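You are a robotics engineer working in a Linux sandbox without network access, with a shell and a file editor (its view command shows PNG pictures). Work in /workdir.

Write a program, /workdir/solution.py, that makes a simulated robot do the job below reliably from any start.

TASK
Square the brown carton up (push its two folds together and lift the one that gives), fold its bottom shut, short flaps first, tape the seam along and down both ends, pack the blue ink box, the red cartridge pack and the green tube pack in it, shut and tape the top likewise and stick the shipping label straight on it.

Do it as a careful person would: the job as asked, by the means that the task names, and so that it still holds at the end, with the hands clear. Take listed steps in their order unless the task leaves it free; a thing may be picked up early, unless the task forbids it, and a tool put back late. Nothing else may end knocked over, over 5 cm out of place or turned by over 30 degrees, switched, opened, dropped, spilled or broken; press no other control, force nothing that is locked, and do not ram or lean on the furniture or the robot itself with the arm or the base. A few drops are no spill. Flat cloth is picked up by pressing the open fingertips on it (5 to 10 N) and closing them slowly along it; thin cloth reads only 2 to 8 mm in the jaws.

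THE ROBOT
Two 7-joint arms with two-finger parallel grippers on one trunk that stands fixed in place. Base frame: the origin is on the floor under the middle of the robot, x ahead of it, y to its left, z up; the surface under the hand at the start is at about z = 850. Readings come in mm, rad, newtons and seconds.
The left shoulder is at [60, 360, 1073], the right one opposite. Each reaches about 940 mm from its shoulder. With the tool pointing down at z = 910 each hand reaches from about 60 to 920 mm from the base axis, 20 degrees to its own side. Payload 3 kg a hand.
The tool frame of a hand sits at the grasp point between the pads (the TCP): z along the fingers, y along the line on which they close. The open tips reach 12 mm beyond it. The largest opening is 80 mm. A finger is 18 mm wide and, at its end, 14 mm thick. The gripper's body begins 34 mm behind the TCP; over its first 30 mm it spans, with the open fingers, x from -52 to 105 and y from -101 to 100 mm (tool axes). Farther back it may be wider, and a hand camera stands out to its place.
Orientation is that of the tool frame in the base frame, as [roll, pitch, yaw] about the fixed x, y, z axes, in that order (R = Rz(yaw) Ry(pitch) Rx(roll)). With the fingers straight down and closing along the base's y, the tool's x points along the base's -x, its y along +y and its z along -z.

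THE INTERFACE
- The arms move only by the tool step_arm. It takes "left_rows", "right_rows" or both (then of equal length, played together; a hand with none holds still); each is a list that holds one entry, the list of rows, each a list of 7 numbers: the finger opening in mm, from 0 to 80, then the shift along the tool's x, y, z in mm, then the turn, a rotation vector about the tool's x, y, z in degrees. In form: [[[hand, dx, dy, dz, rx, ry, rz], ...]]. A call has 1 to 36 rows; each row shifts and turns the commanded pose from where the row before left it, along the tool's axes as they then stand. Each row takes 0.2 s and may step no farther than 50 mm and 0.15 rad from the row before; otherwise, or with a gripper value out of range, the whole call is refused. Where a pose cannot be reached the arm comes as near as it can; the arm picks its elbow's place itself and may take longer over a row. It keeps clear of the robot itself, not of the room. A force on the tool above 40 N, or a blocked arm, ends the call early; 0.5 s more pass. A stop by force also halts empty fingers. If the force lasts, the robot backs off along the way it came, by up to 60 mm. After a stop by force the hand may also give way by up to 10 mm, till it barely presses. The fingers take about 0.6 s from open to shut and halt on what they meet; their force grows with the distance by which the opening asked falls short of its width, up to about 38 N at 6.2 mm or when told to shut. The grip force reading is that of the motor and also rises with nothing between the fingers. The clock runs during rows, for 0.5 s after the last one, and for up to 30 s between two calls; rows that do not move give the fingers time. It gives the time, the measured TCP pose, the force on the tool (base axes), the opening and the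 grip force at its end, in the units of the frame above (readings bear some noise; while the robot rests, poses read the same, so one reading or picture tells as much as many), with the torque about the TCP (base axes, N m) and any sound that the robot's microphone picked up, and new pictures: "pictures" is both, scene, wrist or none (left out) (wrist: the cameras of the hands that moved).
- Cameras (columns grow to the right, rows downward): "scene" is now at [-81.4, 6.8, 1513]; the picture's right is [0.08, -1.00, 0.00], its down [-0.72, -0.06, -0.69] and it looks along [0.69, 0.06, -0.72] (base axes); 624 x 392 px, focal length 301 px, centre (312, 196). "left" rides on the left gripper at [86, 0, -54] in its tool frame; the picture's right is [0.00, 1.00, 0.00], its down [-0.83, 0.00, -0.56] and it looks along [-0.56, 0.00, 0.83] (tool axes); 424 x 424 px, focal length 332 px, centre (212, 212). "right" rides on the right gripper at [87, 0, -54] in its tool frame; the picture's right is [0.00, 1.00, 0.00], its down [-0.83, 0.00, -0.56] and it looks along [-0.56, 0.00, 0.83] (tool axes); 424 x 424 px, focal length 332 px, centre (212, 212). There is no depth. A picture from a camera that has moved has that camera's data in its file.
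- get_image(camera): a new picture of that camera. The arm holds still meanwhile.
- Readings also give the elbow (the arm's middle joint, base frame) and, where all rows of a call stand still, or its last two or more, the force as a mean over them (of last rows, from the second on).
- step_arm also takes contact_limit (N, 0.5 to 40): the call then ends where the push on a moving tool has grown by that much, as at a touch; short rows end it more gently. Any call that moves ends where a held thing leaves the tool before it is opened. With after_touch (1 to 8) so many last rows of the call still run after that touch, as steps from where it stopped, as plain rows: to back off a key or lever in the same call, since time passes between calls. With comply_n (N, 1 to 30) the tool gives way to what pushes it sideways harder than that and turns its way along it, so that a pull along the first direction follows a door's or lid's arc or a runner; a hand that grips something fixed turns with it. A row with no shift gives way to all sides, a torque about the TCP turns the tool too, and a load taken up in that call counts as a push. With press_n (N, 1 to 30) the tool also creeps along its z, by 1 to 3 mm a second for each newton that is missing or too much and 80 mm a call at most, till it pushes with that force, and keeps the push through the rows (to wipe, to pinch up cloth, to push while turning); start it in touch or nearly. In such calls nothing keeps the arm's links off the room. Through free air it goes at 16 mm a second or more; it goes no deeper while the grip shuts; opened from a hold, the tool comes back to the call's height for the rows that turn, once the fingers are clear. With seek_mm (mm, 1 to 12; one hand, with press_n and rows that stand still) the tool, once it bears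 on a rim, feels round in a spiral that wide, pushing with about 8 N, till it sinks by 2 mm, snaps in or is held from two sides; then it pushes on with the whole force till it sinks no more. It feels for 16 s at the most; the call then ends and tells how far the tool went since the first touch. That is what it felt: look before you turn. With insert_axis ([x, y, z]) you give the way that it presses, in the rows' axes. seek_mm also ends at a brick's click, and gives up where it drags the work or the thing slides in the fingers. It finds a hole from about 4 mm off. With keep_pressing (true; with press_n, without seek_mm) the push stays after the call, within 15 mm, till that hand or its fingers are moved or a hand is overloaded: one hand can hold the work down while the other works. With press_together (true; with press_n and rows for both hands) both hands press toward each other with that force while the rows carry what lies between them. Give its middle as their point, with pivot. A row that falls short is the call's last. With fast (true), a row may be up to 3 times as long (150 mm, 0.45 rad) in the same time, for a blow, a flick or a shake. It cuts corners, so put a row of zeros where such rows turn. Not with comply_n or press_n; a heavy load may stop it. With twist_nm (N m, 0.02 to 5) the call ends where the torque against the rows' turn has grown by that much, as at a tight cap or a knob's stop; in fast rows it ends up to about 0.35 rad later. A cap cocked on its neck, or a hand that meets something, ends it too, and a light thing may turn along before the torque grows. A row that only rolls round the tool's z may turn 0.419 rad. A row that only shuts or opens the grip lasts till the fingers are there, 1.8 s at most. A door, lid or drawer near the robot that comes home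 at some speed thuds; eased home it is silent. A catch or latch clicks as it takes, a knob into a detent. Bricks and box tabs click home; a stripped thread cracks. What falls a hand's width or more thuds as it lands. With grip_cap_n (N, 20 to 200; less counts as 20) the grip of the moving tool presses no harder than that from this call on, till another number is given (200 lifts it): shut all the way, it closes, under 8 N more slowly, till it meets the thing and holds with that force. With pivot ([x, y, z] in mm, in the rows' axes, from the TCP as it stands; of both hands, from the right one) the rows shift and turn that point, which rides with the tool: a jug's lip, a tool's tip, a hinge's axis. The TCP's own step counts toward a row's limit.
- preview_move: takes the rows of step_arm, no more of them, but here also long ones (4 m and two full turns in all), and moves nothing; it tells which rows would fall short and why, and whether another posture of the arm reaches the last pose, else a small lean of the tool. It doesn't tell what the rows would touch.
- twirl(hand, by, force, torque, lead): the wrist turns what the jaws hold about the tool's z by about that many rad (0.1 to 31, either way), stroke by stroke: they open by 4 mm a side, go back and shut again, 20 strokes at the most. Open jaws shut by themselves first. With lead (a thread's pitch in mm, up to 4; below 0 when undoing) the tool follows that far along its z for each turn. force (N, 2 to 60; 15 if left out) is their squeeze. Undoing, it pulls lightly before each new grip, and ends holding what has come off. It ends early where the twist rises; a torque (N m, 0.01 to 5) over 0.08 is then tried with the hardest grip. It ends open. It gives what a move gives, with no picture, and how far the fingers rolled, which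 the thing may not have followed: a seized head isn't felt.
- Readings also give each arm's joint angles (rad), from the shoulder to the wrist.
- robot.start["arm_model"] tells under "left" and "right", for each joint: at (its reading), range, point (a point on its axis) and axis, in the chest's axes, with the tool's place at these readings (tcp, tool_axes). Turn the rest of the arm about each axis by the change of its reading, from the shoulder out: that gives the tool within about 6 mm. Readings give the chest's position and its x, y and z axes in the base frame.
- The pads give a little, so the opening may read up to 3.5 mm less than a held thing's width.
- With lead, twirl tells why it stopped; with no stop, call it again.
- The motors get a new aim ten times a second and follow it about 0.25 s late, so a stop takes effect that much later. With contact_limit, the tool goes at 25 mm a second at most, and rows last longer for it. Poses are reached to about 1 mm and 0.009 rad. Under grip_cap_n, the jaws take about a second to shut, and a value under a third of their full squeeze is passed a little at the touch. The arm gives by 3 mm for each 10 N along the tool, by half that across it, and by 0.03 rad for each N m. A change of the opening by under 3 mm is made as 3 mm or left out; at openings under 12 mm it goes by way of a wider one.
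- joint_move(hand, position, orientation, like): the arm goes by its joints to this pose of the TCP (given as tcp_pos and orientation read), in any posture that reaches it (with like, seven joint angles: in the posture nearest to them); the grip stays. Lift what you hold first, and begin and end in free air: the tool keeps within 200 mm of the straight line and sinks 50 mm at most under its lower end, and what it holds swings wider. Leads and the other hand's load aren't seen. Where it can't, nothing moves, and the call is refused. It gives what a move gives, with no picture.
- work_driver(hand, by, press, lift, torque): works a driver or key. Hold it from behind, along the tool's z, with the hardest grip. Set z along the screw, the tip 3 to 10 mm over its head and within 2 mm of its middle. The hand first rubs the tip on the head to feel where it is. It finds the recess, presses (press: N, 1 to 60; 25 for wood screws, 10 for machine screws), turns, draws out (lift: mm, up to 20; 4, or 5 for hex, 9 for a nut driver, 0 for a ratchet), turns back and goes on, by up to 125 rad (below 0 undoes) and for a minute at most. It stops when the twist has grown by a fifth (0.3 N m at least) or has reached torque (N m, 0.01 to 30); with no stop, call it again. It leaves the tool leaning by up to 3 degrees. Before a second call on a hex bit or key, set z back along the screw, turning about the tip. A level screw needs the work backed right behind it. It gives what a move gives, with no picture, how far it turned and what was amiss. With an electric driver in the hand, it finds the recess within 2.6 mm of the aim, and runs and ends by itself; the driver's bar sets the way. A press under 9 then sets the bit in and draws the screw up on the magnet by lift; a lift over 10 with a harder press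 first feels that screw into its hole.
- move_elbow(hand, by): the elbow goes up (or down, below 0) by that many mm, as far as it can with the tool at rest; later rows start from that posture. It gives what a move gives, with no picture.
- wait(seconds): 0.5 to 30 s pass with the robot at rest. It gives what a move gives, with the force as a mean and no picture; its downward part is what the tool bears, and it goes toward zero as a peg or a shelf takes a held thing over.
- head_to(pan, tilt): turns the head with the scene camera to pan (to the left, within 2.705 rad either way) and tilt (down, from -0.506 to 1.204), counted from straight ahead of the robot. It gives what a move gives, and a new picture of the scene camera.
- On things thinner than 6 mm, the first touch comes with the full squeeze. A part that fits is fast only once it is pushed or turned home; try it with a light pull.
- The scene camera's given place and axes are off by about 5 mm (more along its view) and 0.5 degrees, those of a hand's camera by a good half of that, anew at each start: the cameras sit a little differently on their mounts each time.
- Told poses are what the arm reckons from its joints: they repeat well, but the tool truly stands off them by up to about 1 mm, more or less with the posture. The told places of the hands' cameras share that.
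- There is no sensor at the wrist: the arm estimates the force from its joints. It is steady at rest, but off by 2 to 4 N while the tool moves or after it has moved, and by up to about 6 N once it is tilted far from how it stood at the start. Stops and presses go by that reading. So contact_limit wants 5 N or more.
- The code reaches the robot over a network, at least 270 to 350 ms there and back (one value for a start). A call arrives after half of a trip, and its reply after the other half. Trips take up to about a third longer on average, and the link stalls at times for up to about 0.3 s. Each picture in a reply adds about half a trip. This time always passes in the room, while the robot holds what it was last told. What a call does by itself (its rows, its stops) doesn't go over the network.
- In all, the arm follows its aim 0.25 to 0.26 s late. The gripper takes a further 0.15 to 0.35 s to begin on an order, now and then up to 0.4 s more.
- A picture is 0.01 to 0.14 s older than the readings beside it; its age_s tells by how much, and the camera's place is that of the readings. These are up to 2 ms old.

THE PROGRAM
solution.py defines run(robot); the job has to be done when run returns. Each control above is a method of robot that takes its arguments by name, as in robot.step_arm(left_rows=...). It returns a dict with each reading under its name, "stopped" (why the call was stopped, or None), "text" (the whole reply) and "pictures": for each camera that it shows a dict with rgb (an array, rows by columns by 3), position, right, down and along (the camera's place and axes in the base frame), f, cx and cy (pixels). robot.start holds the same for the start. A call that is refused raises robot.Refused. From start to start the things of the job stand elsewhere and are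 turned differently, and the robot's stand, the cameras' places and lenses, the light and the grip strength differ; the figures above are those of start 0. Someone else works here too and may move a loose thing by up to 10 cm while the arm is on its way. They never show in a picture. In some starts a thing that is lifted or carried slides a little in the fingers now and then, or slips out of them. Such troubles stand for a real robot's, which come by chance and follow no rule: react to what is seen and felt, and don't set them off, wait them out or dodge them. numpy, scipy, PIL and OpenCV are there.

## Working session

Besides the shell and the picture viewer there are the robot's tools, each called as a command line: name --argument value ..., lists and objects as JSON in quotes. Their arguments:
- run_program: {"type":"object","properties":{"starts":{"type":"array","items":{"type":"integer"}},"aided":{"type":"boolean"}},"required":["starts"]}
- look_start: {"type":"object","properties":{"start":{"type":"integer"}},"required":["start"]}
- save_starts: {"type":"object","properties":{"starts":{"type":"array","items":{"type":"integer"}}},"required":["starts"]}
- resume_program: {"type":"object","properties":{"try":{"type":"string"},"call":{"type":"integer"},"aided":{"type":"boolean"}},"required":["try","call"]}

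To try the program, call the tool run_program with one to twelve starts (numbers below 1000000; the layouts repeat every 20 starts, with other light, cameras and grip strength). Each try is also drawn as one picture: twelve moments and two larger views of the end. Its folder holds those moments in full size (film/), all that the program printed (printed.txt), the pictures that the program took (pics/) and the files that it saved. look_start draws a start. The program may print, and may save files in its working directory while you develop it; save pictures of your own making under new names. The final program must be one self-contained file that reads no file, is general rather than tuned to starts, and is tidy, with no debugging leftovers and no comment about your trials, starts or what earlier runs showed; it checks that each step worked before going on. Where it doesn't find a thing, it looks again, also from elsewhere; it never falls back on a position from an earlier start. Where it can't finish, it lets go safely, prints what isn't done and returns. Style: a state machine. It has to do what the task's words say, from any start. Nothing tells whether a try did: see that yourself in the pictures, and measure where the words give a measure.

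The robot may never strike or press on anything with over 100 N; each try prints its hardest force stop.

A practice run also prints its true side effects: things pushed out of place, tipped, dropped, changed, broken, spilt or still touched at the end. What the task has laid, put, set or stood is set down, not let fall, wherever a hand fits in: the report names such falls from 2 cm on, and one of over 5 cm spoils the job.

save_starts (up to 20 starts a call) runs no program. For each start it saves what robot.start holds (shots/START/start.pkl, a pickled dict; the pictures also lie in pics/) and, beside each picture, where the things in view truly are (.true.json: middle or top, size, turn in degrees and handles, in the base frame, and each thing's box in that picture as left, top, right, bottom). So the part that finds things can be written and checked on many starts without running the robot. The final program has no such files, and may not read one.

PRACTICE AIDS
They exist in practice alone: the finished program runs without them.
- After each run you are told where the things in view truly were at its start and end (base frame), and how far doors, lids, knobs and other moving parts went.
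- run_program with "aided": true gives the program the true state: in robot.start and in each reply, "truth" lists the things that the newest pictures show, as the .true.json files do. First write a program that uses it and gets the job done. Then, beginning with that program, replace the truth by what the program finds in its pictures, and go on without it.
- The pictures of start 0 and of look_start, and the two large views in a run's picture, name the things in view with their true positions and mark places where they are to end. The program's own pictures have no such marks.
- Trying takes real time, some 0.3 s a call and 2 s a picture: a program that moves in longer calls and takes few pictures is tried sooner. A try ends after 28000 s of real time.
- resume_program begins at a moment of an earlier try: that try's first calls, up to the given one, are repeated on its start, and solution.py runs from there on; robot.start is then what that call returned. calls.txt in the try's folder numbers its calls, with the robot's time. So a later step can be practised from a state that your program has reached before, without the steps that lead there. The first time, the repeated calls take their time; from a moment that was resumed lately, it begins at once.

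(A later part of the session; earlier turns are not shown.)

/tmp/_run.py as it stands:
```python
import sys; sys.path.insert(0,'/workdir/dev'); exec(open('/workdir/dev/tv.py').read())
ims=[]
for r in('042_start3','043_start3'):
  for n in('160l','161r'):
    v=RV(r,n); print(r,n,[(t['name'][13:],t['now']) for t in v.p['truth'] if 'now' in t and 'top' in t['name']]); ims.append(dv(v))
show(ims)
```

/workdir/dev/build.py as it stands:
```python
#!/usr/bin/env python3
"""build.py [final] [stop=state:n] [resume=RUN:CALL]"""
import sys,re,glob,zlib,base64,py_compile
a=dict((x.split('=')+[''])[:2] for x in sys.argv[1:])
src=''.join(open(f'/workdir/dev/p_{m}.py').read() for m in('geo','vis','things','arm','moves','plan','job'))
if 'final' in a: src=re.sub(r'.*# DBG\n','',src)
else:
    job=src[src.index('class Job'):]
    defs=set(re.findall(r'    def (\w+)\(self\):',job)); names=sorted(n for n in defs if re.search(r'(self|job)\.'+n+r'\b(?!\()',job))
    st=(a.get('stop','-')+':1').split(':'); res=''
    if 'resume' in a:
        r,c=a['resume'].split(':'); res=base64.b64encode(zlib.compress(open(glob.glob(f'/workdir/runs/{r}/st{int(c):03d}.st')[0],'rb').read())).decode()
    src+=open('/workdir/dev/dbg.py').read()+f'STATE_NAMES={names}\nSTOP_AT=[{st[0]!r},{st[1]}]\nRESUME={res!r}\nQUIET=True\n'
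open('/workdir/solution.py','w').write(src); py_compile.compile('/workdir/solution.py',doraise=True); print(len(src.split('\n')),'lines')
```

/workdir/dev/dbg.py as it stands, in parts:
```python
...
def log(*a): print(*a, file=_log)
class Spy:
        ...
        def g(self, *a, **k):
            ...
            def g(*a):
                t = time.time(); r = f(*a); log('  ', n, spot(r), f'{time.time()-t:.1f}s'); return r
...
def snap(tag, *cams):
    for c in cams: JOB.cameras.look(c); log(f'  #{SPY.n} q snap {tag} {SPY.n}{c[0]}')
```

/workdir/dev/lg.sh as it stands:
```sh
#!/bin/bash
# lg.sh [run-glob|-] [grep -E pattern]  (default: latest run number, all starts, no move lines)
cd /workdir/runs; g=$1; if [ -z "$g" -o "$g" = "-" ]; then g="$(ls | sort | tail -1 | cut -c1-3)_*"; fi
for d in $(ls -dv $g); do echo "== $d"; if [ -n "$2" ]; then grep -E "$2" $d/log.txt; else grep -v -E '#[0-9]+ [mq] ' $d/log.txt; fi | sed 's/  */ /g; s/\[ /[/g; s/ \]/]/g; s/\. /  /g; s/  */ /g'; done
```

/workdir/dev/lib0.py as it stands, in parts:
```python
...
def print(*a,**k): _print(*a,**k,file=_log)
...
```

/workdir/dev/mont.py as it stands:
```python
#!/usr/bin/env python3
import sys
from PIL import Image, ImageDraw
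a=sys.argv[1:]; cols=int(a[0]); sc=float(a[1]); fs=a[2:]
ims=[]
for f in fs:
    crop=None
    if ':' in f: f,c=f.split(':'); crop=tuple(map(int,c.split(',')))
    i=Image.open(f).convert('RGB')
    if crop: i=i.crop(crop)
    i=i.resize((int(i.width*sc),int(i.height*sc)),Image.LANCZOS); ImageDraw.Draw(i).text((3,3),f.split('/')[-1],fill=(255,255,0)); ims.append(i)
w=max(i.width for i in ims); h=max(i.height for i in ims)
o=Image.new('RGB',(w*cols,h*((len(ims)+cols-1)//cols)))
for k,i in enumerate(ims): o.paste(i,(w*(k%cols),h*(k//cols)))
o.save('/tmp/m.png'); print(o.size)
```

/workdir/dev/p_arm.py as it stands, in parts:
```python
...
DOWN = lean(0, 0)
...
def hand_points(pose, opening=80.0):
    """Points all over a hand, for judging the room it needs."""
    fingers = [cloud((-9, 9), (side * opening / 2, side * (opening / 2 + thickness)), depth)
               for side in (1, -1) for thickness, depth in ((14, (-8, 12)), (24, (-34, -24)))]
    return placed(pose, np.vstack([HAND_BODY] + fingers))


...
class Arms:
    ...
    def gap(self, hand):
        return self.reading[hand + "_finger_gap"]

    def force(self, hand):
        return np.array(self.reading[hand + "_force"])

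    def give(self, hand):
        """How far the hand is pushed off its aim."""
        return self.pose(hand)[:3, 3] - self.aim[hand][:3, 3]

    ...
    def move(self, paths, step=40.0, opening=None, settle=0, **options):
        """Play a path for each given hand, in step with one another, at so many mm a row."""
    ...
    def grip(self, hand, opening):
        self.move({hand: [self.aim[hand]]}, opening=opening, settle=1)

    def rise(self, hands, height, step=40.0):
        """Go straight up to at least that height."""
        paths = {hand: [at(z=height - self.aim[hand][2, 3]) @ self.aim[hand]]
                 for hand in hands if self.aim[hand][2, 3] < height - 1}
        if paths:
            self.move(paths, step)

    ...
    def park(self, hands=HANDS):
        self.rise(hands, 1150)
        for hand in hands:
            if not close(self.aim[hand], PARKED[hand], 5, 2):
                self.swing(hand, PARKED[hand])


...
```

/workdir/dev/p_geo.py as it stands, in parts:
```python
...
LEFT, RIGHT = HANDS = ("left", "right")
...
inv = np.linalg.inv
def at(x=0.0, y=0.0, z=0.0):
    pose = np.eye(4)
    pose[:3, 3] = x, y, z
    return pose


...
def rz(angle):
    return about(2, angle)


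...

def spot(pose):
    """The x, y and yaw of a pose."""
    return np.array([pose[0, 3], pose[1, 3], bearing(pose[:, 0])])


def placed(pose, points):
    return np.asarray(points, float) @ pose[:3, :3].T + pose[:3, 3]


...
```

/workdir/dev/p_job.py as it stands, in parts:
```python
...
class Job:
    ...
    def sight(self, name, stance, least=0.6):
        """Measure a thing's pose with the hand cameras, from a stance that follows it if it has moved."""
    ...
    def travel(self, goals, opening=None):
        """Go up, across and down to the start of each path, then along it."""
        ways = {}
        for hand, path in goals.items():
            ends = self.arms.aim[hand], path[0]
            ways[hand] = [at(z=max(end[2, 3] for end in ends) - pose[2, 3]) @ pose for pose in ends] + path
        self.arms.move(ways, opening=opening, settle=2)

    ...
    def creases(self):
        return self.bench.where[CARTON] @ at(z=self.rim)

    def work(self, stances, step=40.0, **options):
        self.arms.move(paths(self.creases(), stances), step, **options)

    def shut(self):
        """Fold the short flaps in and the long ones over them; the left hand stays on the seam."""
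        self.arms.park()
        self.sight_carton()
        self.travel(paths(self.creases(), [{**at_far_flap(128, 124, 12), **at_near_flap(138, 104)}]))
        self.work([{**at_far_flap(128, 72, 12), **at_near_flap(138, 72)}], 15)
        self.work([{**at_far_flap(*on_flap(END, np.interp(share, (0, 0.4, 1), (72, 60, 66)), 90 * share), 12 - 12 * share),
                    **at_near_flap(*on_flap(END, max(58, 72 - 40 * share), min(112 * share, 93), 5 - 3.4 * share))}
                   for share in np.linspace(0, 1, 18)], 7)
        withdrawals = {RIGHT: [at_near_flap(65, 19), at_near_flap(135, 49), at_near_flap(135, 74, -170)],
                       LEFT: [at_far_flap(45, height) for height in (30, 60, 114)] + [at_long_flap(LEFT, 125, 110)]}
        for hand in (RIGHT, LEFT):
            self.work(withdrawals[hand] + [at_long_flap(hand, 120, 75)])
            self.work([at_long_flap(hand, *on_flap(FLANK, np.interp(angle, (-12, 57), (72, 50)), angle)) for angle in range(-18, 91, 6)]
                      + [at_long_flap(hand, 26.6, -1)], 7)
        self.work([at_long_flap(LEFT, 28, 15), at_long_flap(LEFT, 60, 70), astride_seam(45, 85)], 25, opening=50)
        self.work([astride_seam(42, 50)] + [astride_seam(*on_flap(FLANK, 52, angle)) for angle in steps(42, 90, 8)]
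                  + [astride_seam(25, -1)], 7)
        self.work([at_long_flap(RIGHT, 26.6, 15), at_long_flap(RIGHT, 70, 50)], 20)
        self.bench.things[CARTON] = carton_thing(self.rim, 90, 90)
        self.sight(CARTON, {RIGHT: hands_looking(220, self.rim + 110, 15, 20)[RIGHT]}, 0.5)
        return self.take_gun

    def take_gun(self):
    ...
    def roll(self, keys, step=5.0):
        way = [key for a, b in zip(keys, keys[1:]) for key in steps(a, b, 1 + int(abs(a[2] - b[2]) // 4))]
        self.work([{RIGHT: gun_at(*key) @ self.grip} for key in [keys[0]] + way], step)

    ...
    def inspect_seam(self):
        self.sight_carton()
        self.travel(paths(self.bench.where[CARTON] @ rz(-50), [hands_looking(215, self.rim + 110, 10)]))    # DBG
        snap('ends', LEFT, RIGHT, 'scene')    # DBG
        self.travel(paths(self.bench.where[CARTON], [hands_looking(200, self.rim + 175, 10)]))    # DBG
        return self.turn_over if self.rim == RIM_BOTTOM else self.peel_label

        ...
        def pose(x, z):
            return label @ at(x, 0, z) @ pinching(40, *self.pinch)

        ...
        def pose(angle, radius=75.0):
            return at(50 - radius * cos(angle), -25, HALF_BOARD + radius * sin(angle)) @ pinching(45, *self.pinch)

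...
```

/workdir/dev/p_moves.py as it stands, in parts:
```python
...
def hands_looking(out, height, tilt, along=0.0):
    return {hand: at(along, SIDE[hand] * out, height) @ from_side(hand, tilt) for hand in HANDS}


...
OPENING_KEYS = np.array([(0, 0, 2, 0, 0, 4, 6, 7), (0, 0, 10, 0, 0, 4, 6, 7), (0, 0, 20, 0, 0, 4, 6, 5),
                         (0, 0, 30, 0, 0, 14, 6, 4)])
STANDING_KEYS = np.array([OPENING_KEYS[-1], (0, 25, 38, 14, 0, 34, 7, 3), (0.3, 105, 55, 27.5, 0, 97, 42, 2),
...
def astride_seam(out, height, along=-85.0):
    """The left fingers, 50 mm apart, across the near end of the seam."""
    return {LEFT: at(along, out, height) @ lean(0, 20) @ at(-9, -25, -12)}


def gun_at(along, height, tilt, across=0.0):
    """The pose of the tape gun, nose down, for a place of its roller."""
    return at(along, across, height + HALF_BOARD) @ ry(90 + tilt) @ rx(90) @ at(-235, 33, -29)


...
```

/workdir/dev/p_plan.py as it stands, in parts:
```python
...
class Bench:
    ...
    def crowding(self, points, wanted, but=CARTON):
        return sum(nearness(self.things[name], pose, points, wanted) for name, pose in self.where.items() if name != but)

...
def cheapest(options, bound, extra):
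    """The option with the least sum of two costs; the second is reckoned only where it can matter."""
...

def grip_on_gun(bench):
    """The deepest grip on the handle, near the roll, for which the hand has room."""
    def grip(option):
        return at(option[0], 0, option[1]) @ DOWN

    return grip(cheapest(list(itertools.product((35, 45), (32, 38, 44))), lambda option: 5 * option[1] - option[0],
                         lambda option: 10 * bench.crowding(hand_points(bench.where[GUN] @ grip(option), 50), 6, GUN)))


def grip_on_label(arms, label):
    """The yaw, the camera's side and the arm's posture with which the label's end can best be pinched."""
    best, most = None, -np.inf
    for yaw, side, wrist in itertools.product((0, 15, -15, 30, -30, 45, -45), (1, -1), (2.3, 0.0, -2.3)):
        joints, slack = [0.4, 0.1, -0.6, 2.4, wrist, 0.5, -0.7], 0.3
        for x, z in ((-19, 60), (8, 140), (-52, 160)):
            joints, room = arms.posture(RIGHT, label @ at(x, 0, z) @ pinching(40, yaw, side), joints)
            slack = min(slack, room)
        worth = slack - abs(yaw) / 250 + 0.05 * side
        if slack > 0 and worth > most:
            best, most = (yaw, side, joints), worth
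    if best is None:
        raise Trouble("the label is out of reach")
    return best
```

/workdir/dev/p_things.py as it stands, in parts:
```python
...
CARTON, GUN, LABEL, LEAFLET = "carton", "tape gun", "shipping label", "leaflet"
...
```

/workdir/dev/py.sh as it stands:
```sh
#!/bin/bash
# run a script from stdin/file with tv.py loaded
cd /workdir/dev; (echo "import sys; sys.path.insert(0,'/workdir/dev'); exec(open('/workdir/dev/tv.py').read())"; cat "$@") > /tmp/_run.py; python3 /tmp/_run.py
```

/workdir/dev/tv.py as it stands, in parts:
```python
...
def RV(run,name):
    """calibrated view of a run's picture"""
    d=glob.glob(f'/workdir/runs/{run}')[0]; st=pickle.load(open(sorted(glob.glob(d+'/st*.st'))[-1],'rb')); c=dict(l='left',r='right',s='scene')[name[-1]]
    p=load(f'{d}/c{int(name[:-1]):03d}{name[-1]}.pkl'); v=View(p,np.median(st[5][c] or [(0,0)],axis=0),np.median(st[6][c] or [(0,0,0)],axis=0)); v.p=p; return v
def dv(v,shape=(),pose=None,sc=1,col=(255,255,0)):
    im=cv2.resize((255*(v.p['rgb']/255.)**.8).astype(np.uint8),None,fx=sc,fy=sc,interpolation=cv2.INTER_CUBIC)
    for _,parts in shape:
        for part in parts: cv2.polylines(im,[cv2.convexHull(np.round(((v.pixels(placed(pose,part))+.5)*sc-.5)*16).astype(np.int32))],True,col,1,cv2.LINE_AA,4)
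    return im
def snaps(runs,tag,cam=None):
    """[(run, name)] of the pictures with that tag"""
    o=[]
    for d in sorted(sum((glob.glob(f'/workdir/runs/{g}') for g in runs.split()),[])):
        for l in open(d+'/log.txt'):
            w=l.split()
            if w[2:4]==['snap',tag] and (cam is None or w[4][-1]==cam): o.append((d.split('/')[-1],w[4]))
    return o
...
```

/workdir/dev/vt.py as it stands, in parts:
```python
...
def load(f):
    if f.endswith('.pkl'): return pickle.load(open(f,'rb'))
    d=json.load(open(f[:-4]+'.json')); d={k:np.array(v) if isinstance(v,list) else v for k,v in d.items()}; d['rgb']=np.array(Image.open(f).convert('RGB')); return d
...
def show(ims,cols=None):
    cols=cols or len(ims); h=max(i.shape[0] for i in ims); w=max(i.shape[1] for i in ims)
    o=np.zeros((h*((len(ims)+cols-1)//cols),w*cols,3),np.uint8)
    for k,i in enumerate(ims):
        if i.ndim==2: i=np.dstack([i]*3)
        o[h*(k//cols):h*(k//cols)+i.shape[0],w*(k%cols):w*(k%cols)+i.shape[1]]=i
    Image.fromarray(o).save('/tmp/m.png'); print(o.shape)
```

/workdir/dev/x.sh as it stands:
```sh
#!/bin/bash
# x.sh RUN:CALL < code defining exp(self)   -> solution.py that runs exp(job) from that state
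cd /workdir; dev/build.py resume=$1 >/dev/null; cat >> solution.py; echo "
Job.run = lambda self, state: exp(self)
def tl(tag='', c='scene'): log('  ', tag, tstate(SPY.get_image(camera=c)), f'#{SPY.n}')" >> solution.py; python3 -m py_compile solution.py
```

```bash
cd /workdir && dev/lg.sh
```

```text
== 047_start41
 132 F [3.2 -1.8 -2.9] L [1.1 0.7 7.6] 22.0 [544.5 -29 -9.3] 
 129 F [3.7 -1.6 -3.4] L [1 0.6 7.7] 22.0 [544.5 -29 -9.3] 
 126 F [4.4 -2.3 -2.5] L [0.9 0.6 7.7] 22.0 [544.5 -29 -9.3] 
 123 F [5 -2.6 -3.1] L [0.9 0.6 7.7] 22.0 [544.5 -29 -9.3] 
 120 F [6.7 -1.3 -2.4] L [0.4 0.8 7.8] 22.0 [544.5 -29 -9.3] 
 117 F [8 -1.3 -3.1] L [0.1 0.8 7.9] 22.0 [544.5 -29 -9.3] 
 114 F [8.8 -0.8 -2.5] L [-0.1 1 7.8] 22.3 [544.5 -29 -9.3] 
 111 F [9.1 -1.5 -2.8] L [-0.3 1 7.9] 22.7 [544.5 -28.5 -9.] 
 132 F [3.8 -0.5 -0.8] L [3.3 1.1 8.8] 22.0 [540.5 -29 -8.2] 
 129 F [5.4 -0.6 -1.] L [3.3 1 8.6] 22.0 [540.5 -29.5 -8.5] 
 126 F [5.4 -0.6 -1.1] L [2.9 -0.5 8.7] 22.0 [540 -29 -8.2] 
 123 F [5.5 -0.9 -1.5] L [2.9 -0.4 8.5] 22.0 [540 -29 -8.2] 
 120 F [6 -0.8 -1.4] L [2.9 -0.5 8.5] 22.0 [540 -29 -8.2] 
 117 F [7.4 -2.2 -2.7] L [1.8 0 8.8] 22.0 [539.5 -29 -8.2] 
 114 F [8.5 -2.5 -2.4] L [0.2 0.5 9.1] 22.0 [539.5 -29 -8.2] 
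END #100 t232
```

```bash
cd /workdir/runs/047_start41 && ls c*.png | tr '\n' ' '; python3 ../../dev/mont.py 3 1.3 c084r.png c100r.png film/11*:150,0,574,392; cd /workdir; dev/lg.sh - '#(83|85|86|87) m'; cat > /tmp/a.py <<'E'
for n in ('70r','84r','88r','100r'):
    p=load(f'/workdir/runs/047_start41/c{int(n[:-1]):03d}r.pkl'); T={t['name']:t for t in p['truth']}; g=T['red tape gun']; print(n,{k:g[k] for k in g if k not in('name','box')}, p['tcp']['right'][:3,3], [ (k[13:],t['centre']) for k,t in T.items() if 'left wall' in k])
E
dev/py.sh /tmp/a.py
```

```text
c066s.png c070r.png c072r.png c074r.png c076r.png c078r.png c080r.png c082r.png c084r.png c088r.png c090r.png c092r.png c094r.png c096r.png c098r.png c100r.png == 047_start41
 #83 m r[735.9 -75.8 1158.5] F[9.1 -1.5 -2.8] g22.7
 #85 m r[781.6 -82.4 1144.3] F[2.7 -0.4 -0.4] g22.0
 #86 m l[463 -19.1 1048.8] F[3.3 1.2 8.7] g49.3
 #87 m r[778.5 -82.2 1144.7] F[3.8 -0.5 -0.8] g22.0
70r {'centre': [764.0, -55.0, 1110.0], 'size': [307.0, 125.0, 58.0], 'yaw': 136.0, 'tilt': 100, 'foot_top_z': [943.0, 1277.0], 'handles': [[769.0, -73.0, 1203.0]]} [ 755.5  -77.9 1158. ] [('left wall', [655.0, -47.0, 979.0])]
84r {'centre': [747.0, -54.0, 1111.0], 'size': [307.0, 125.0, 58.0], 'yaw': 130.0, 'tilt': 100, 'foot_top_z': [945.0, 1276.0], 'handles': [[747.0, -70.0, 1204.0]]} [ 735.9  -75.8 1158.5] [('left wall', [655.0, -46.0, 979.0])]
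88r {'centre': [779.0, -59.0, 1096.0], 'size': [307.0, 125.0, 58.0], 'yaw': 149.0, 'tilt': 98, 'foot_top_z': [928.0, 1264.0], 'handles': [[798.0, -77.0, 1187.0]]} [ 778.5  -82.2 1144.7] [('left wall', [651.0, -45.0, 984.0])]
100r {'centre': [764.0, -57.0, 1096.0], 'size': [307.0, 125.0, 58.0], 'yaw': 148.0, 'tilt': 98, 'foot_top_z': [928.0, 1264.0], 'handles': [[781.0, -74.0, 1188.0]]} [ 761.8  -79.4 1145.1] [('left wall', [650.0, -45.0, 985.0])]Traceback (most recent call last):
  File "/workdir/runs/047_start41/../../dev/mont.py", line 9, in <module>
    i=Image.open(f).convert('RGB')
      ~~~~~~~~~~^^^
    fp = builtins.open(filename, "rb")
FileNotFoundError: [Errno 2] No such file or directory: 'film/11*'
```

View /tmp/m.png

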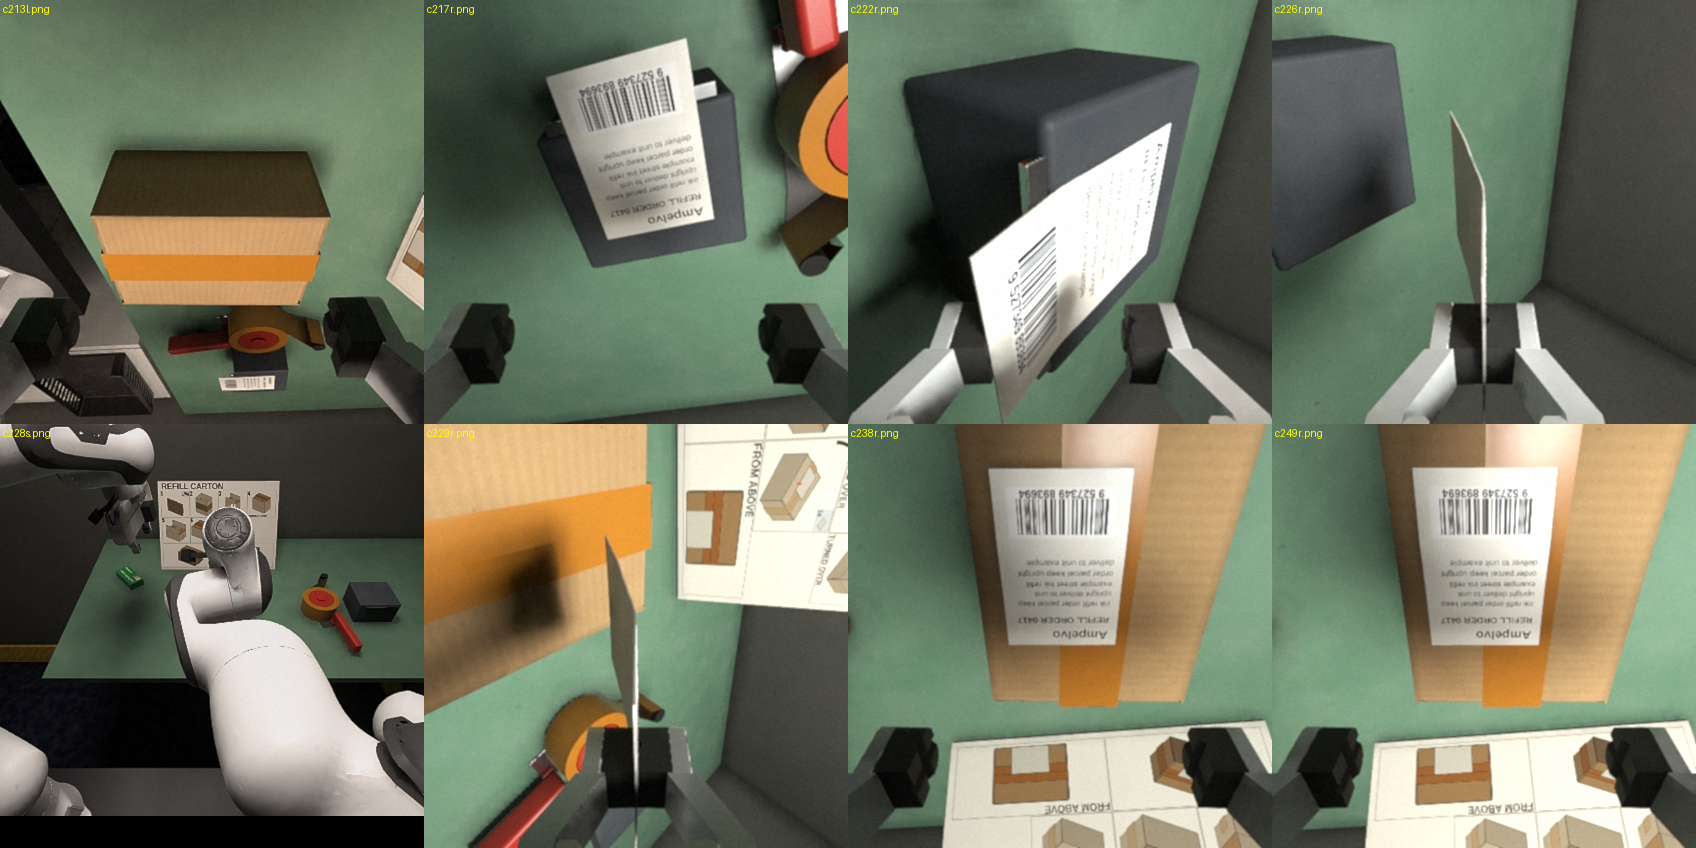

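```bash
cd /workdir && cat >> dev/tv.py <<'E'
def gun_truth(p):
    """handle's place in the tool frame and the droop angle"""
    g={t['name']:t for t in p['truth']}.get('red tape gun')
    if not g: return np.full(3,np.nan)
    h,c=placed(inv(p['tcp']['right']),[g['handles'][0],g['centre']]); d=c-h
    return np.r_[h[[0,2]],np.degrees(np.arctan2(d[2],-d[0]))]
E
cat > /tmp/a.py <<'E'
ims=[]
for s in (41,42,45,46,48,51):
    o=[]
    for tag in('gun0','gun1','gun2'):
        for r,n in snaps(f'046_start{s}',tag):
            v=RV(r,n); o.append(gun_truth(v.p)); gr=v.p['grip'][:3,3]
            if s in(41,48) and tag!='gun2': ims.append(dv(v))
    print(s,gr,*o)
show(ims)
E
dev/py.sh /tmp/a.py; grep -h -o 'right_gripper_force[^,]*' runs/046_start41/printed.txt | head -2
```

```text
41 [45.  0. 44.] [46.6 15.   0.4] [47.7  7.3 10.1] [41.8 13.7  2. ]
42 [45.  0. 44.] [44.1 14.3 -0.1] [44.5 14.1  0.2] [36.7 15.5 -0.9]
45 [45.  0. 32.] [46.8  2.3 -0.1] [ 45.2 -11.9  19.4] [46.3 -1.2  5.4]
46 [45.  0. 32.] [44.8  2.2 -0.1] [44.   1.5  0.6]
48 [45.  0. 32.] [42.3  2.1 -0.3] [42.7  2.8 -0.1] [33.3  2.6 -0.3]
51 [45.  0. 32.] [46.6  2.4  0.2] [46.   2.5 -0. ] [33.8  2.8 -0.3]
(424, 1696, 3)
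```

View /tmp/m.png

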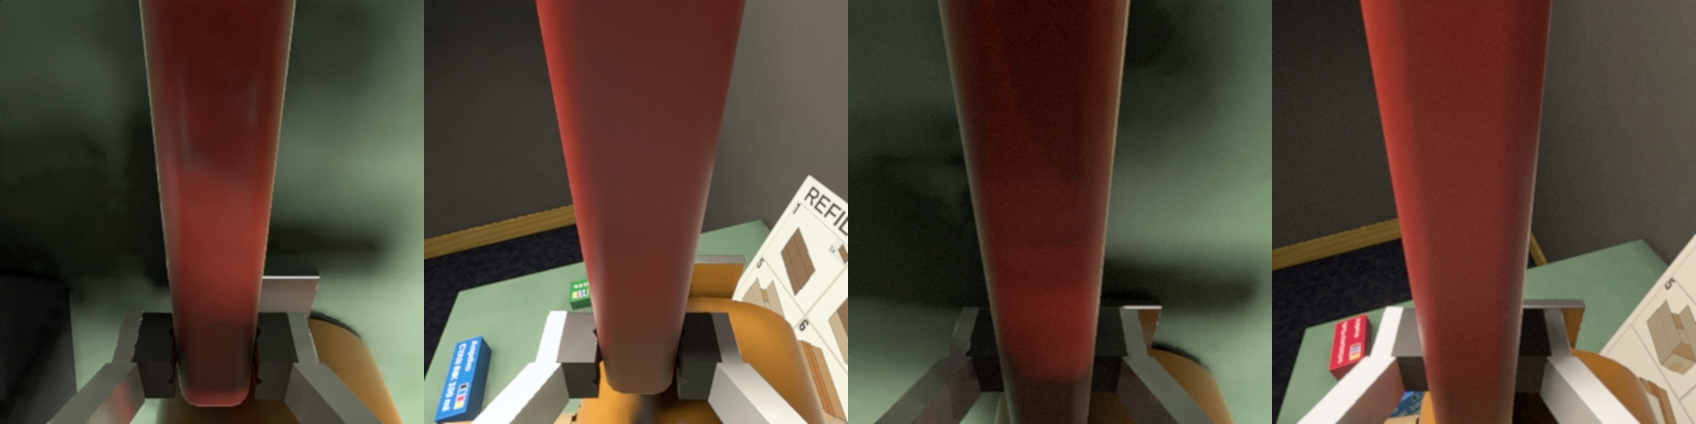

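```bash
cd /workdir && cat >> dev/dbg.py <<'E'

def gun_truth():
    p = SPY.get_image(camera='right'); g = {t['name']: t for t in p.get('truth') or []}.get('red tape gun')
    if not g: return None
    h, c = placed(inv(JOB.arms.pose(RIGHT)), [g['handles'][0], g['centre']]); d = c - h
    return np.r_[h[[0, 2]], np.degrees(np.arctan2(d[2], -d[0]))]
E
dev/x.sh 046_start45:56 <<'E'
def exp(self):
    A=self.arms
    A.park([RIGHT])
    for u in (45,56):
        gun = self.sight(GUN, {RIGHT: at(30, 0, 140) @ DOWN})
        self.grip = at(u,0,32)@DOWN
        A.move({RIGHT: [at(z=32) @ gun @ self.grip]}, opening=50)
        A.move({RIGHT: [gun @ self.grip]}, 5, settle=1, contact_limit=15)
        A.grip(RIGHT, 0)
        log('  grip',A.reading['right_gripper_force'],gun_truth())
        for h in (10,25,50,120,120):
            A.move({RIGHT: [at(z=h) @ gun @ self.grip]}); log('  ',h,A.reading['right_gripper_force'],gun_truth(),A.reading['right_wrist_torque'])
        self.work([{RIGHT: gun_at(100, 45, 0, -170) @ self.grip}], 30, settle=2); log('  up',gun_truth())
        self.work([{RIGHT: gun_at(140, 35, 10) @ self.grip}], 30, settle=2); log('  up',gun_truth())
        rest = gun @ self.grip
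        A.move({RIGHT: [self.creases() @ gun_at(100, 60, 0, -190) @ self.grip, at(z=130) @ rest, at(z=25) @ rest]}); log('  back',gun_truth())
        A.move({RIGHT: [rest]}, 4, settle=1); A.grip(RIGHT, 50); A.rise([RIGHT],990); log('  free',A.reading['right_wrist_torque'])
E
```

```text
(no output)
```

resume_program --try "046_start45" --call 56 --aided true

```text
start 45: the program ran to its end; ended at 236 s after 52 calls; force stops 0; side effects: ord carton back bottom is still touched; ord carton front bottom is still touched; picture: runs/048_start45/film.png
truly, at the start (base frame, mm): brown carton middle [561.0, 35.0, 852.0], turned -77.0 degrees; blue ink box middle [512.0, 299.0, 872.0], turned 72.0 degrees; brown carton inside top [515.0, 24.0, 928.0], turned -77.0 degrees; red cartridge pack middle [706.0, 225.0, 867.0], turned 116.0 degrees; green tube pack middle [599.0, 319.0, 863.0], turned -93.0 degrees; shipping label middle [588.0, -520.0, 925.0], turned -116.0 degrees; brown carton back wall middle [595.0, -112.0, 861.0], turned to 178.0 degrees (shut 90.0, open 0.0); brown carton back bottom flap middle [506.0, -132.0, 861.0], turned to 0.0 degrees (shut 90.0, open 0.0); brown carton back top flap middle [684.0, -91.0, 861.0], turned to 0.0 degrees (shut 90.0, open 0.0); red tape gun middle [547.0, -330.0, 879.0], turned 17.0 degrees; brown carton front bottom flap middle [472.0, 14.0, 852.0], turned to 0.0 degrees (shut 90.0, open 0.0); brown carton left wall middle [553.0, 69.0, 858.0], turned to 2.0 degrees (shut 90.0, open 0.0); brown carton left bottom flap middle [468.0, 49.0, 858.0], turned to 0.0 degrees (shut 90.0, open 0.0); brown carton front top flap middle [650.0, 55.0, 852.0], turned to 0.0 degrees (shut 90.0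, open 0.0); brown carton left top flap middle [639.0, 88.0, 858.0], turned to 0.0 degrees (shut 90.0, open 0.0); carton leaflet middle [919.0, -92.0, 983.0], turned -89.0 degrees
truly, at the end (base frame, mm): brown carton middle [557.0, 47.0, 979.0], turned 171.0 degrees; blue ink box middle [513.0, 298.0, 872.0], turned 72.0 degrees; red cartridge pack middle [706.0, 225.0, 867.0], turned 116.0 degrees; green tube pack middle [599.0, 319.0, 863.0], turned -93.0 degrees; shipping label middle [588.0, -520.0, 925.0], turned -116.0 degrees; brown carton right wall middle [434.0, -11.0, 979.0], turned to 89.8 degrees (shut 90.0, open 0.0); brown carton back bottom flap middle [538.0, -67.0, 1033.0], turned to 89.3 degrees (shut 90.0, open 0.0); red tape gun middle [548.0, -329.0, 879.0], turned 18.0 degrees; brown carton right top flap middle [434.0, -11.0, 891.0], turned to -0.0 degrees (shut 90.0, open 0.0); brown carton front top flap middle [557.0, 47.0, 888.0], turned to 0.1 degrees (shut 90.0, open 0.0); brown carton back top flap middle [532.0, -104.0, 888.0], turned to 0.8 degrees (shut 90.0, open 0.0); brown carton left wall middle [654.0, -47.0, 979.0], turned to 89.8 degrees (shut 90.0, open 0.0); label feeder middle [611.0, -531.0, 887.0], turned -116.0 degrees; brown carton left top flap middle [654.0, -47.0, 892.0], turned to 0.0 degrees (shut 90.0, open 0.0)
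truly, parts that move: brown carton back wall turns from 90 (shut) to 0 (open) degrees: 178 at the start, 52 to 178 on the way, 90.2 at the end; brown carton back bottom flap turns from 90 (shut) to 0 (open) degrees: 0 at the start, 0 to 90.2 on the way, 89.3 at the end; brown carton back top flap turns from 90 (shut) to 0 (open) degrees: 0 at the start, 0 to 1.1 on the way, 0.8 at the end; brown carton front bottom flap turns from 90 (shut) to 0 (open) degrees: 0 at the start, 0 to 90.1 on the way, 89.4 at the end; brown carton left wall turns from 90 (shut) to 0 (open) degrees: 2 at the start, 2 to 128 on the way, 89.8 at the end; brown carton left bottom flap turns from 90 (shut) to 0 (open) degrees: 0 at the start, 0 to 89.9 on the way, 89.7 at the end; brown carton front top flap turns from 90 (shut) to 0 (open) degrees: 0 at the start, -0.1 to 0.2 on the way, 0.1 at the end; brown carton left top flap turns from 90 (shut) to 0 (open) degrees: 0 at the start, 0 to 0 on the way, 0 at the end
```

```bash
cd /workdir && dev/lg.sh
```

```text
== 048_start45
 #60 sight tape gun [465.1 -374.7 17.5] err [2.1 -0.7 0.5] 
 grip 23.8 [46.3 2.7 -0.3]
 10 23.6 [46.1 3 -0.2] [-0.32, 0.29, -0.01]
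 25 23.8 [46.5 2.1 0.4] [-0.47, 0.4, -0.09]
 50 24.2 [45.8 -6.3 12.2] [-0.39, 0.32, -0.06]
 120 24.0 [44.6 -12.4 19.3] [-0.29, 0.22, 0.07]
 120 24.2 [44.7 -12.6 19.9] [-0.29, 0.22, 0.06]
 up [44.9 -12.3 20.]
 up [44.5 -12.4 19.9]
 back [45.2 -2.1 7.1]
 free [-0.25, 0.16, -0.05]
 #85 sight tape gun [465.9 -373.9 17.3] err [1.9 0.1 -0.7] 
 grip 24.0 [56.8 1.9 -0.2]
 10 24.2 [56.7 2.6 -0.5] [-0.33, 0.33, -0.04]
 25 24.0 [56.7 2.3 -0.1] [-0.39, 0.14, -0.01]
 50 24.3 [57.7 1.2 -0.1] [-0.34, 0.31, -0.04]
 120 23.9 [56.7 2.2 -0.1] [-0.21, 0.21, -0.01]
 120 23.9 [57 2 -0.1] [-0.24, 0.21, -0.02]
 up [56.9 2 0.6]
 up [56.7 2.8 -0.4]
 back [56.6 1.6 0.7]
 free [-0.26, 0.04, -0.08]
END #108 t236
```

```bash
cd /workdir && python3 - <<'E'
p='dev/p_plan.py'; s=open(p).read()
a=s.index('def grip_on_gun'); b=s.index('def grip_on_label')
s=s[:a]+'''def grip_on_gun(bench):
    """The deepest grip on the handle, next to the heavy roll, for which the hand has room."""
    return cheapest([at(57, 0, height) @ DOWN for height in (32, 38, 44)], lambda grip: 5 * grip[2, 3],
                    lambda grip: 10 * bench.crowding(hand_points(bench.where[GUN] @ grip, 50), 6, GUN))


'''+s[b:]
open(p,'w').write(s)
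p='dev/p_moves.py'; s=open(p).read()
s=s.replace('(0, 0, 30, 0, 0, 14, 6, 4)','(0, 0, 30, 0, 0, 4, 6, 4)')
open(p,'w').write(s)
p='dev/p_job.py'; s=open(p).read()
s=s.replace('''            ends = self.arms.aim[hand], path[0]
            ways[hand] = [at(z=max(end[2, 3] for end in ends) - pose[2, 3]) @ pose for pose in ends] + path
''','''            start, end = self.arms.aim[hand], path[0]
            ways[hand] = [raised(start, end[2, 3]), raised(end, min(start[2, 3], 1090))] + path
''')
s=s.replace('astride_seam(25, -1)','astride_seam(25, -3.5)')
s=s.replace("rz(-50), [hands_looking(215, self.rim + 110, 10)]","rz(-50), [hands_looking(200, self.rim + 90, -5)]")
open(p,'w').write(s)
p='dev/p_geo.py'; s=open(p).read()
s=s.replace('''def spot(pose):''','''def raised(pose, height):
    return at(z=max(0.0, height - pose[2, 3])) @ pose


def spot(pose):''')
open(p,'w').write(s)
p='dev/p_arm.py'; s=open(p).read()
s=s.replace('''        paths = {hand: [at(z=height - self.aim[hand][2, 3]) @ self.aim[hand]]
                 for hand in hands if self.aim[hand][2, 3] < height - 1}''','''        paths = {hand: [raised(self.aim[hand], height)] for hand in hands if self.aim[hand][2, 3] < height - 1}''')
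open(p,'w').write(s)
E
dev/x.sh 046_start42:56 <<'E'
def exp(self):
    A=self.arms
    def rep(k):
        log('  ',k,'F',A.force(RIGHT),'L',A.force(LEFT),A.gap(RIGHT),A.give(RIGHT),A.heard); A.heard=''
    A.move({LEFT:[at(z=-2.5)@A.aim[LEFT]]})
    self.take_gun(); log('  ',gun_truth(),A.reading['right_gripper_force'])
    self.work([{RIGHT: gun_at(100, 45, 0, -170) @ self.grip},{RIGHT: gun_at(140, 35, 10) @ self.grip}], 30, settle=2)
    self.roll([(138, -50, 16)], 20); rep(138)
    for x in (126,123,120,117):
        self.roll([(x,-50,16)]*2); rep(x)
    for k in [(119,-8,14),(119,12,12),(112,22,10),(98,22,8)]+[(98,h,8) for h in (18,16,14,12,10)]+[(60,10,5),(10,10,5)]:
        self.roll([k,k]); rep(k)
    log('  ',gun_truth()); snap('x',LEFT)
E
```

```text
(no output)
```

resume_program --try "046_start42" --call 56 --aided true

```text
start 42: the program ran to its end; ended at 214 s after 30 calls; force stops 0; side effects: ord carton back bottom is still touched; ord carton front bottom is still touched; ord gun is still touched; picture: runs/049_start42/film.png
truly, at the start (base frame, mm): brown carton middle [566.0, 8.0, 852.0], turned -81.0 degrees; blue ink box middle [498.0, 349.0, 872.0], turned -20.0 degrees; brown carton inside top [520.0, 0.0, 928.0], turned -81.0 degrees; red cartridge pack middle [495.0, 196.0, 867.0], turned 104.0 degrees; green tube pack middle [622.0, 354.0, 863.0], turned 90.0 degrees; shipping label middle [603.0, -513.0, 925.0], turned -90.0 degrees; brown carton back bottom flap middle [501.0, -155.0, 861.0], turned to 0.0 degrees (shut 90.0, open 0.0); brown carton back wall middle [591.0, -140.0, 861.0], turned to 178.0 degrees (shut 90.0, open 0.0); brown carton front bottom flap middle [476.0, -7.0, 852.0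], turned to 0.0 degrees (shut 90.0, open 0.0); brown carton back top flap middle [681.0, -125.0, 861.0], turned to 0.0 degrees (shut 90.0, open 0.0); brown carton left bottom flap middle [474.0, 28.0, 858.0], turned to 0.0 degrees (shut 90.0, open 0.0); brown carton left wall middle [561.0, 42.0, 858.0], turned to 2.0 degrees (shut 90.0, open 0.0); brown carton left top flap middle [647.0, 56.0, 858.0], turned to 0.0 degrees (shut 90.0, open 0.0); brown carton front top flap middle [656.0, 22.0, 852.0], turned to 0.0 degrees (shut 90.0, open 0.0); red tape gun middle [660.0, -338.0, 879.0], turned 10.0 degrees; carton leaflet middle [860.0, 35.0, 983.0], turned -70.0 degrees
truly, at the end (base frame, mm): brown carton middle [557.0, 44.0, 979.0], turned 171.0 degrees; blue ink box middle [498.0, 349.0, 872.0], turned -20.0 degrees; brown carton inside top [545.0, -32.0, 1026.0], turned 171.0 degrees; red cartridge pack middle [495.0, 196.0, 867.0], turned 104.0 degrees; green tube pack middle [622.0, 354.0, 863.0], turned 90.0 degrees; shipping label middle [603.0, -513.0, 925.0], turned -90.0 degrees; brown carton right bottom flap middle [472.0, -21.0, 1028.0], turned to 90.0 degrees (shut 90.0, open 0.0); red tape gun middle [615.0, -45.0, 1182.0], turned 172.0 degrees; brown carton right wall middle [434.0, -15.0, 979.0], turned to 89.7 degrees (shut 90.0, open 0.0); brown carton front bottom flap middle [551.0, 6.0, 1032.0], turned to 90.3 degrees (shut 90.0, open 0.0); brown carton back bottom flap middle [538.0, -70.0, 1032.0], turned to 90.3 degrees (shut 90.0, open 0.0); brown carton back wall middle [532.0, -108.0, 979.0], turned to 90.3 degrees (shut 90.0, open 0.0); brown carton right top flap middle [434.0, -15.0, 891.0], turned to -0.0 degrees (shut 90.0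, open 0.0); brown carton front top flap middle [557.0, 44.0, 888.0], turned to -0.5 degrees (shut 90.0, open 0.0); brown carton back top flap middle [533.0, -107.0, 888.0], turned to 1.2 degrees (shut 90.0, open 0.0); brown carton left wall middle [655.0, -49.0, 979.0], turned to 89.7 degrees (shut 90.0, open 0.0)
truly, parts that move: brown carton back bottom flap turns from 90 (shut) to 0 (open) degrees: 0 at the start, 0 to 90.3 on the way, 90.3 at the end; brown carton back wall turns from 90 (shut) to 0 (open) degrees: 178 at the start, 53.5 to 178 on the way, 90.3 at the end; brown carton front bottom flap turns from 90 (shut) to 0 (open) degrees: 0 at the start, 0 to 90.3 on the way, 90.3 at the end; brown carton back top flap turns from 90 (shut) to 0 (open) degrees: 0 at the start, -0.2 to 1.4 on the way, 1.2 at the end; brown carton left bottom flap turns from 90 (shut) to 0 (open) degrees: 0 at the start, 0 to 90 on the way, 90 at the end; brown carton left wall turns from 90 (shut) to 0 (open) degrees: 2 at the start, 2 to 126.5 on the way, 89.7 at the end; brown carton left top flap turns from 90 (shut) to 0 (open) degrees: 0 at the start, 0 to 0 on the way, 0 at the end; brown carton front top flap turns from 90 (shut) to 0 (open) degrees: 0 at the start, -0.7 to 0.2 on the way, -0.5 at the end
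```

```bash
cd /workdir && dev/lg.sh | grep -v 'T heard'; ls runs/049*/c*l.png
```

```text
== 049_start42
TAKE_GUN #57 t160
 #61 sight tape gun [569.5 -370.7 10.2] err [-1.5 0.3 0.2] 
 [55.8 14.9 -0.2] 44.3
 138 F [3.6 2.2 -2.] L [0 1.4 10.3] 21.8 [1.1 -1.5 -1.9] 
 126 F [4.3 1.2 -2.8] L [-0.3 1.5 10.3] 21.8 [1 -0.5 -1.4] 
 123 F [7.1 1.3 -3.5] L [-0.5 1.7 10.5] 21.8 [1.5 -1.2 -1.8] 
 120 F [8.1 1.2 -3.5] L [-0.8 1.7 10.4] 21.8 [2.9 -1.7 -0.8] heard: rip
 117 F [11 0.4 -3.4] L [-1.4 1.7 10.3] 21.8 [3 -2.3 -0.5] 
 (119, -8, 14) F [7.9 0.7 -4.4] L [-1.5 1.9 10.4] 21.8 [2.2 -2.3 -1.] heard: rip
 (119, 12, 12) F [3.8 0.6 -2.3] L [-0.7 1.7 10.] 21.8 [1.1 0 -1.2] 
 (112, 22, 10) F [2.8 0.7 -4.6] L [-0.9 1.8 10.2] 21.8 [0.9 -0.8 -2.] 
 (98, 22, 8) F [2.8 1 -3.7] L [-0.4 1.4 9.8] 21.8 [1 -0.3 -1.2] 
 (98, 18, 8) F [2.9 1.2 -2.9] L [-0.4 1.5 9.8] 21.8 [0.7 -0.3 -2.2] 
 (98, 16, 8) F [2.7 1.8 -2.9] L [-0.5 1.4 10.1] 21.8 [0.6 -0.2 -1.4] 
 (98, 14, 8) F [2.2 1.4 -0.3] L [-0.3 1.3 9.9] 21.8 [0.6 -0.1 -0.4] 
 (98, 12, 8) F [2.8 1.3 3.4] L [0 1.4 9.3] 21.8 [0.6 -0.3 1.1] heard: rip
 (98, 10, 8) F [3 1.1 7.7] L [0.3 1 9.2] 21.8 [0.5 -0.4 2.6] 
 (60, 10, 5) F [3.1 2.8 7.1] L [1.1 0.6 8.6] 21.8 [0.9 -0.6 2.5] heard: rip, rip
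 (10, 10, 5) F [5.6 0.7 8.9] L [0.2 1.1 9.3] 21.8 [1.7 -0.9 2.7] heard: rip, rip
 [55.5 15 -0.1]
END #86 t212
runs/049_start42/c086l.png
```

```bash
cd /workdir/runs/049_start42 && f=$(ls film/11*) && python3 ../../dev/mont.py 2 1.5 c086l.png:0,150,424,424 $f:200,60,500,300
```

```text
(1272, 411)
```

View /tmp/m.png

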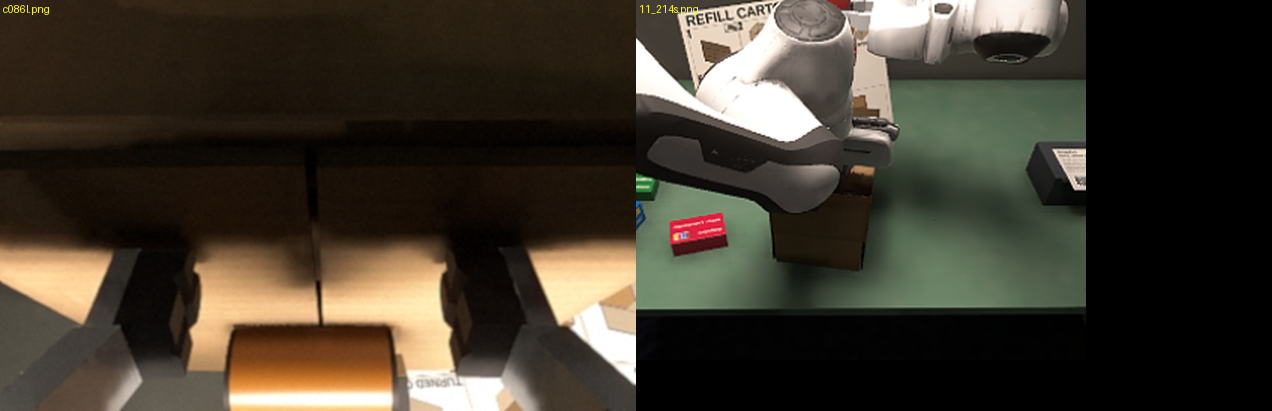

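```bash
cd /workdir; cat > dev/tgun.py <<'E'
def bar(v,mode):
    rows=np.arange(0,261,4); rgb=np.sqrt(cv2.GaussianBlur(v.p['rgb'].astype(np.float32),(0,0),1.0))
    if mode==0: e=np.sqrt(np.linalg.norm(np.gradient(rgb,axis=1),axis=2))[rows]; E=(e,e)
    elif mode==1: g=np.gradient(cv2.GaussianBlur(v.hue[...,0].clip(-.1,.35),(0,0),1.5),axis=1)[rows]; E=(g,-g)
    else:
        g=np.gradient(cv2.GaussianBlur(v.hue[...,0].clip(-.1,.35),(0,0),4),axis=1)[rows]; e=np.sqrt(np.linalg.norm(np.gradient(rgb,axis=1),axis=2))[rows]; E=(g*e,-g*e)
    out=[]
    for side,e in zip((-1,1),E):
        ends=212+side*np.array(list(itertools.product(range(40,210),range(15,110))))
        cols=np.round(np.linspace(*ends.T,len(rows))).astype(int)
        out.append(ends[e[np.arange(len(rows))[:,None],cols].sum(0).argmax()])
    w=out[1]-out[0]
    P=[v.eye+np.array([0,r-v.middle[1],v.focal])@v.axes*22/ww for r,ww in zip(rows[[0,-1]],w)]
    a,b=placed(inv(v.p['tcp']['right']),P); d=b-a
    return np.array([a[2]-d[2]*a[0]/d[0],np.degrees(np.arctan2(d[2],-d[0]))])
S=sum((snaps('046*',t) for t in('gun0','gun1','gun2')),[])+[('048_start45',f'{n}r') for n in(64,70,72,76,80,89,97,103)]
for r,n in sorted(S):
    v=RV(r,n); t=gun_truth(v.p); t=np.array([t[1]+t[0]*np.tan(np.radians(t[2])),t[2]])
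    print(r[-2:],n,t,*[bar(v,m)-t for m in range(3)])
E
dev/py.sh tgun.py
```

```text
41 64r [15.3  0.4] [-11.8  -0.9] [-13.9  -4.4] [-11.8  -0.9]
41 68r [15.8 10.1] [-12.3  -0.5] [-12.1   0.3] [-12.8  -0.7]
41 80r [15.2  2. ] [-10.9   0.3] [-10.5   1. ] [-10.9   0.3]
42 64r [14.2 -0.1] [-12.   -0.9] [-13.4  -3.4] [-12.3  -1.4]
42 68r [14.2  0.2] [-10.9  -0.8] [-11.6   0.5] [-11.7  -1. ]
42 80r [14.9 -0.9] [-11.8  -1.1] [-10.7   0.8] [-11.5  -0.7]
45 64r [ 2.2 -0.1] [-11.   -0.2] [-13.6  -2.8] [-11.3  -0.5]
45 68r [ 4.  19.4] [-5.1 -4.4] [ 2.2 -6.3] [ 2.2 -6.3]
45 80r [3.2 5.4] [-12.   -0.3] [-12.7  -0.6] [-11.8  -0.1]
46 63r [ 2.1 -0.1] [-9.4  0.2] [-10.3  -1.3] [-10.5  -0.7]
46 67r [2.  0.6] [-10.2  -0.3] [-12.5  -1.4] [-9.9  0. ]
48 64r [ 1.9 -0.3] [-11.6  -0.6] [-7.1  1.8] [-10.    0.5]
48 68r [ 2.8 -0.1] [-15.4  -2.6] [-12.7   0.4] [-13.5  -0.6]
48 80r [ 2.4 -0.3] [-10.7   0.9] [-11.5   0.8] [-10.4   1.2]
51 64r [2.5 0.2] [-12.9  -0.6] [-14.3  -2.2] [-13.2  -0.9]
51 68r [ 2.5 -0. ] [-14.5  -1.1] [-14.1  -0.3] [-12.7   0.2]
51 80r [ 2.6 -0.3] [-12.8   0. ] [-13.8  -0.4] [-12.5   0.3]Traceback (most recent call last):
  File "/tmp/_run.py", line 19, in <module>
    v=RV(r,n); t=gun_truth(v.p); t=np.array([t[1]+t[0]*np.tan(np.radians(t[2])),t[2]])
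  File "<string>", line 33, in RV
IndexError: list index out of range
```

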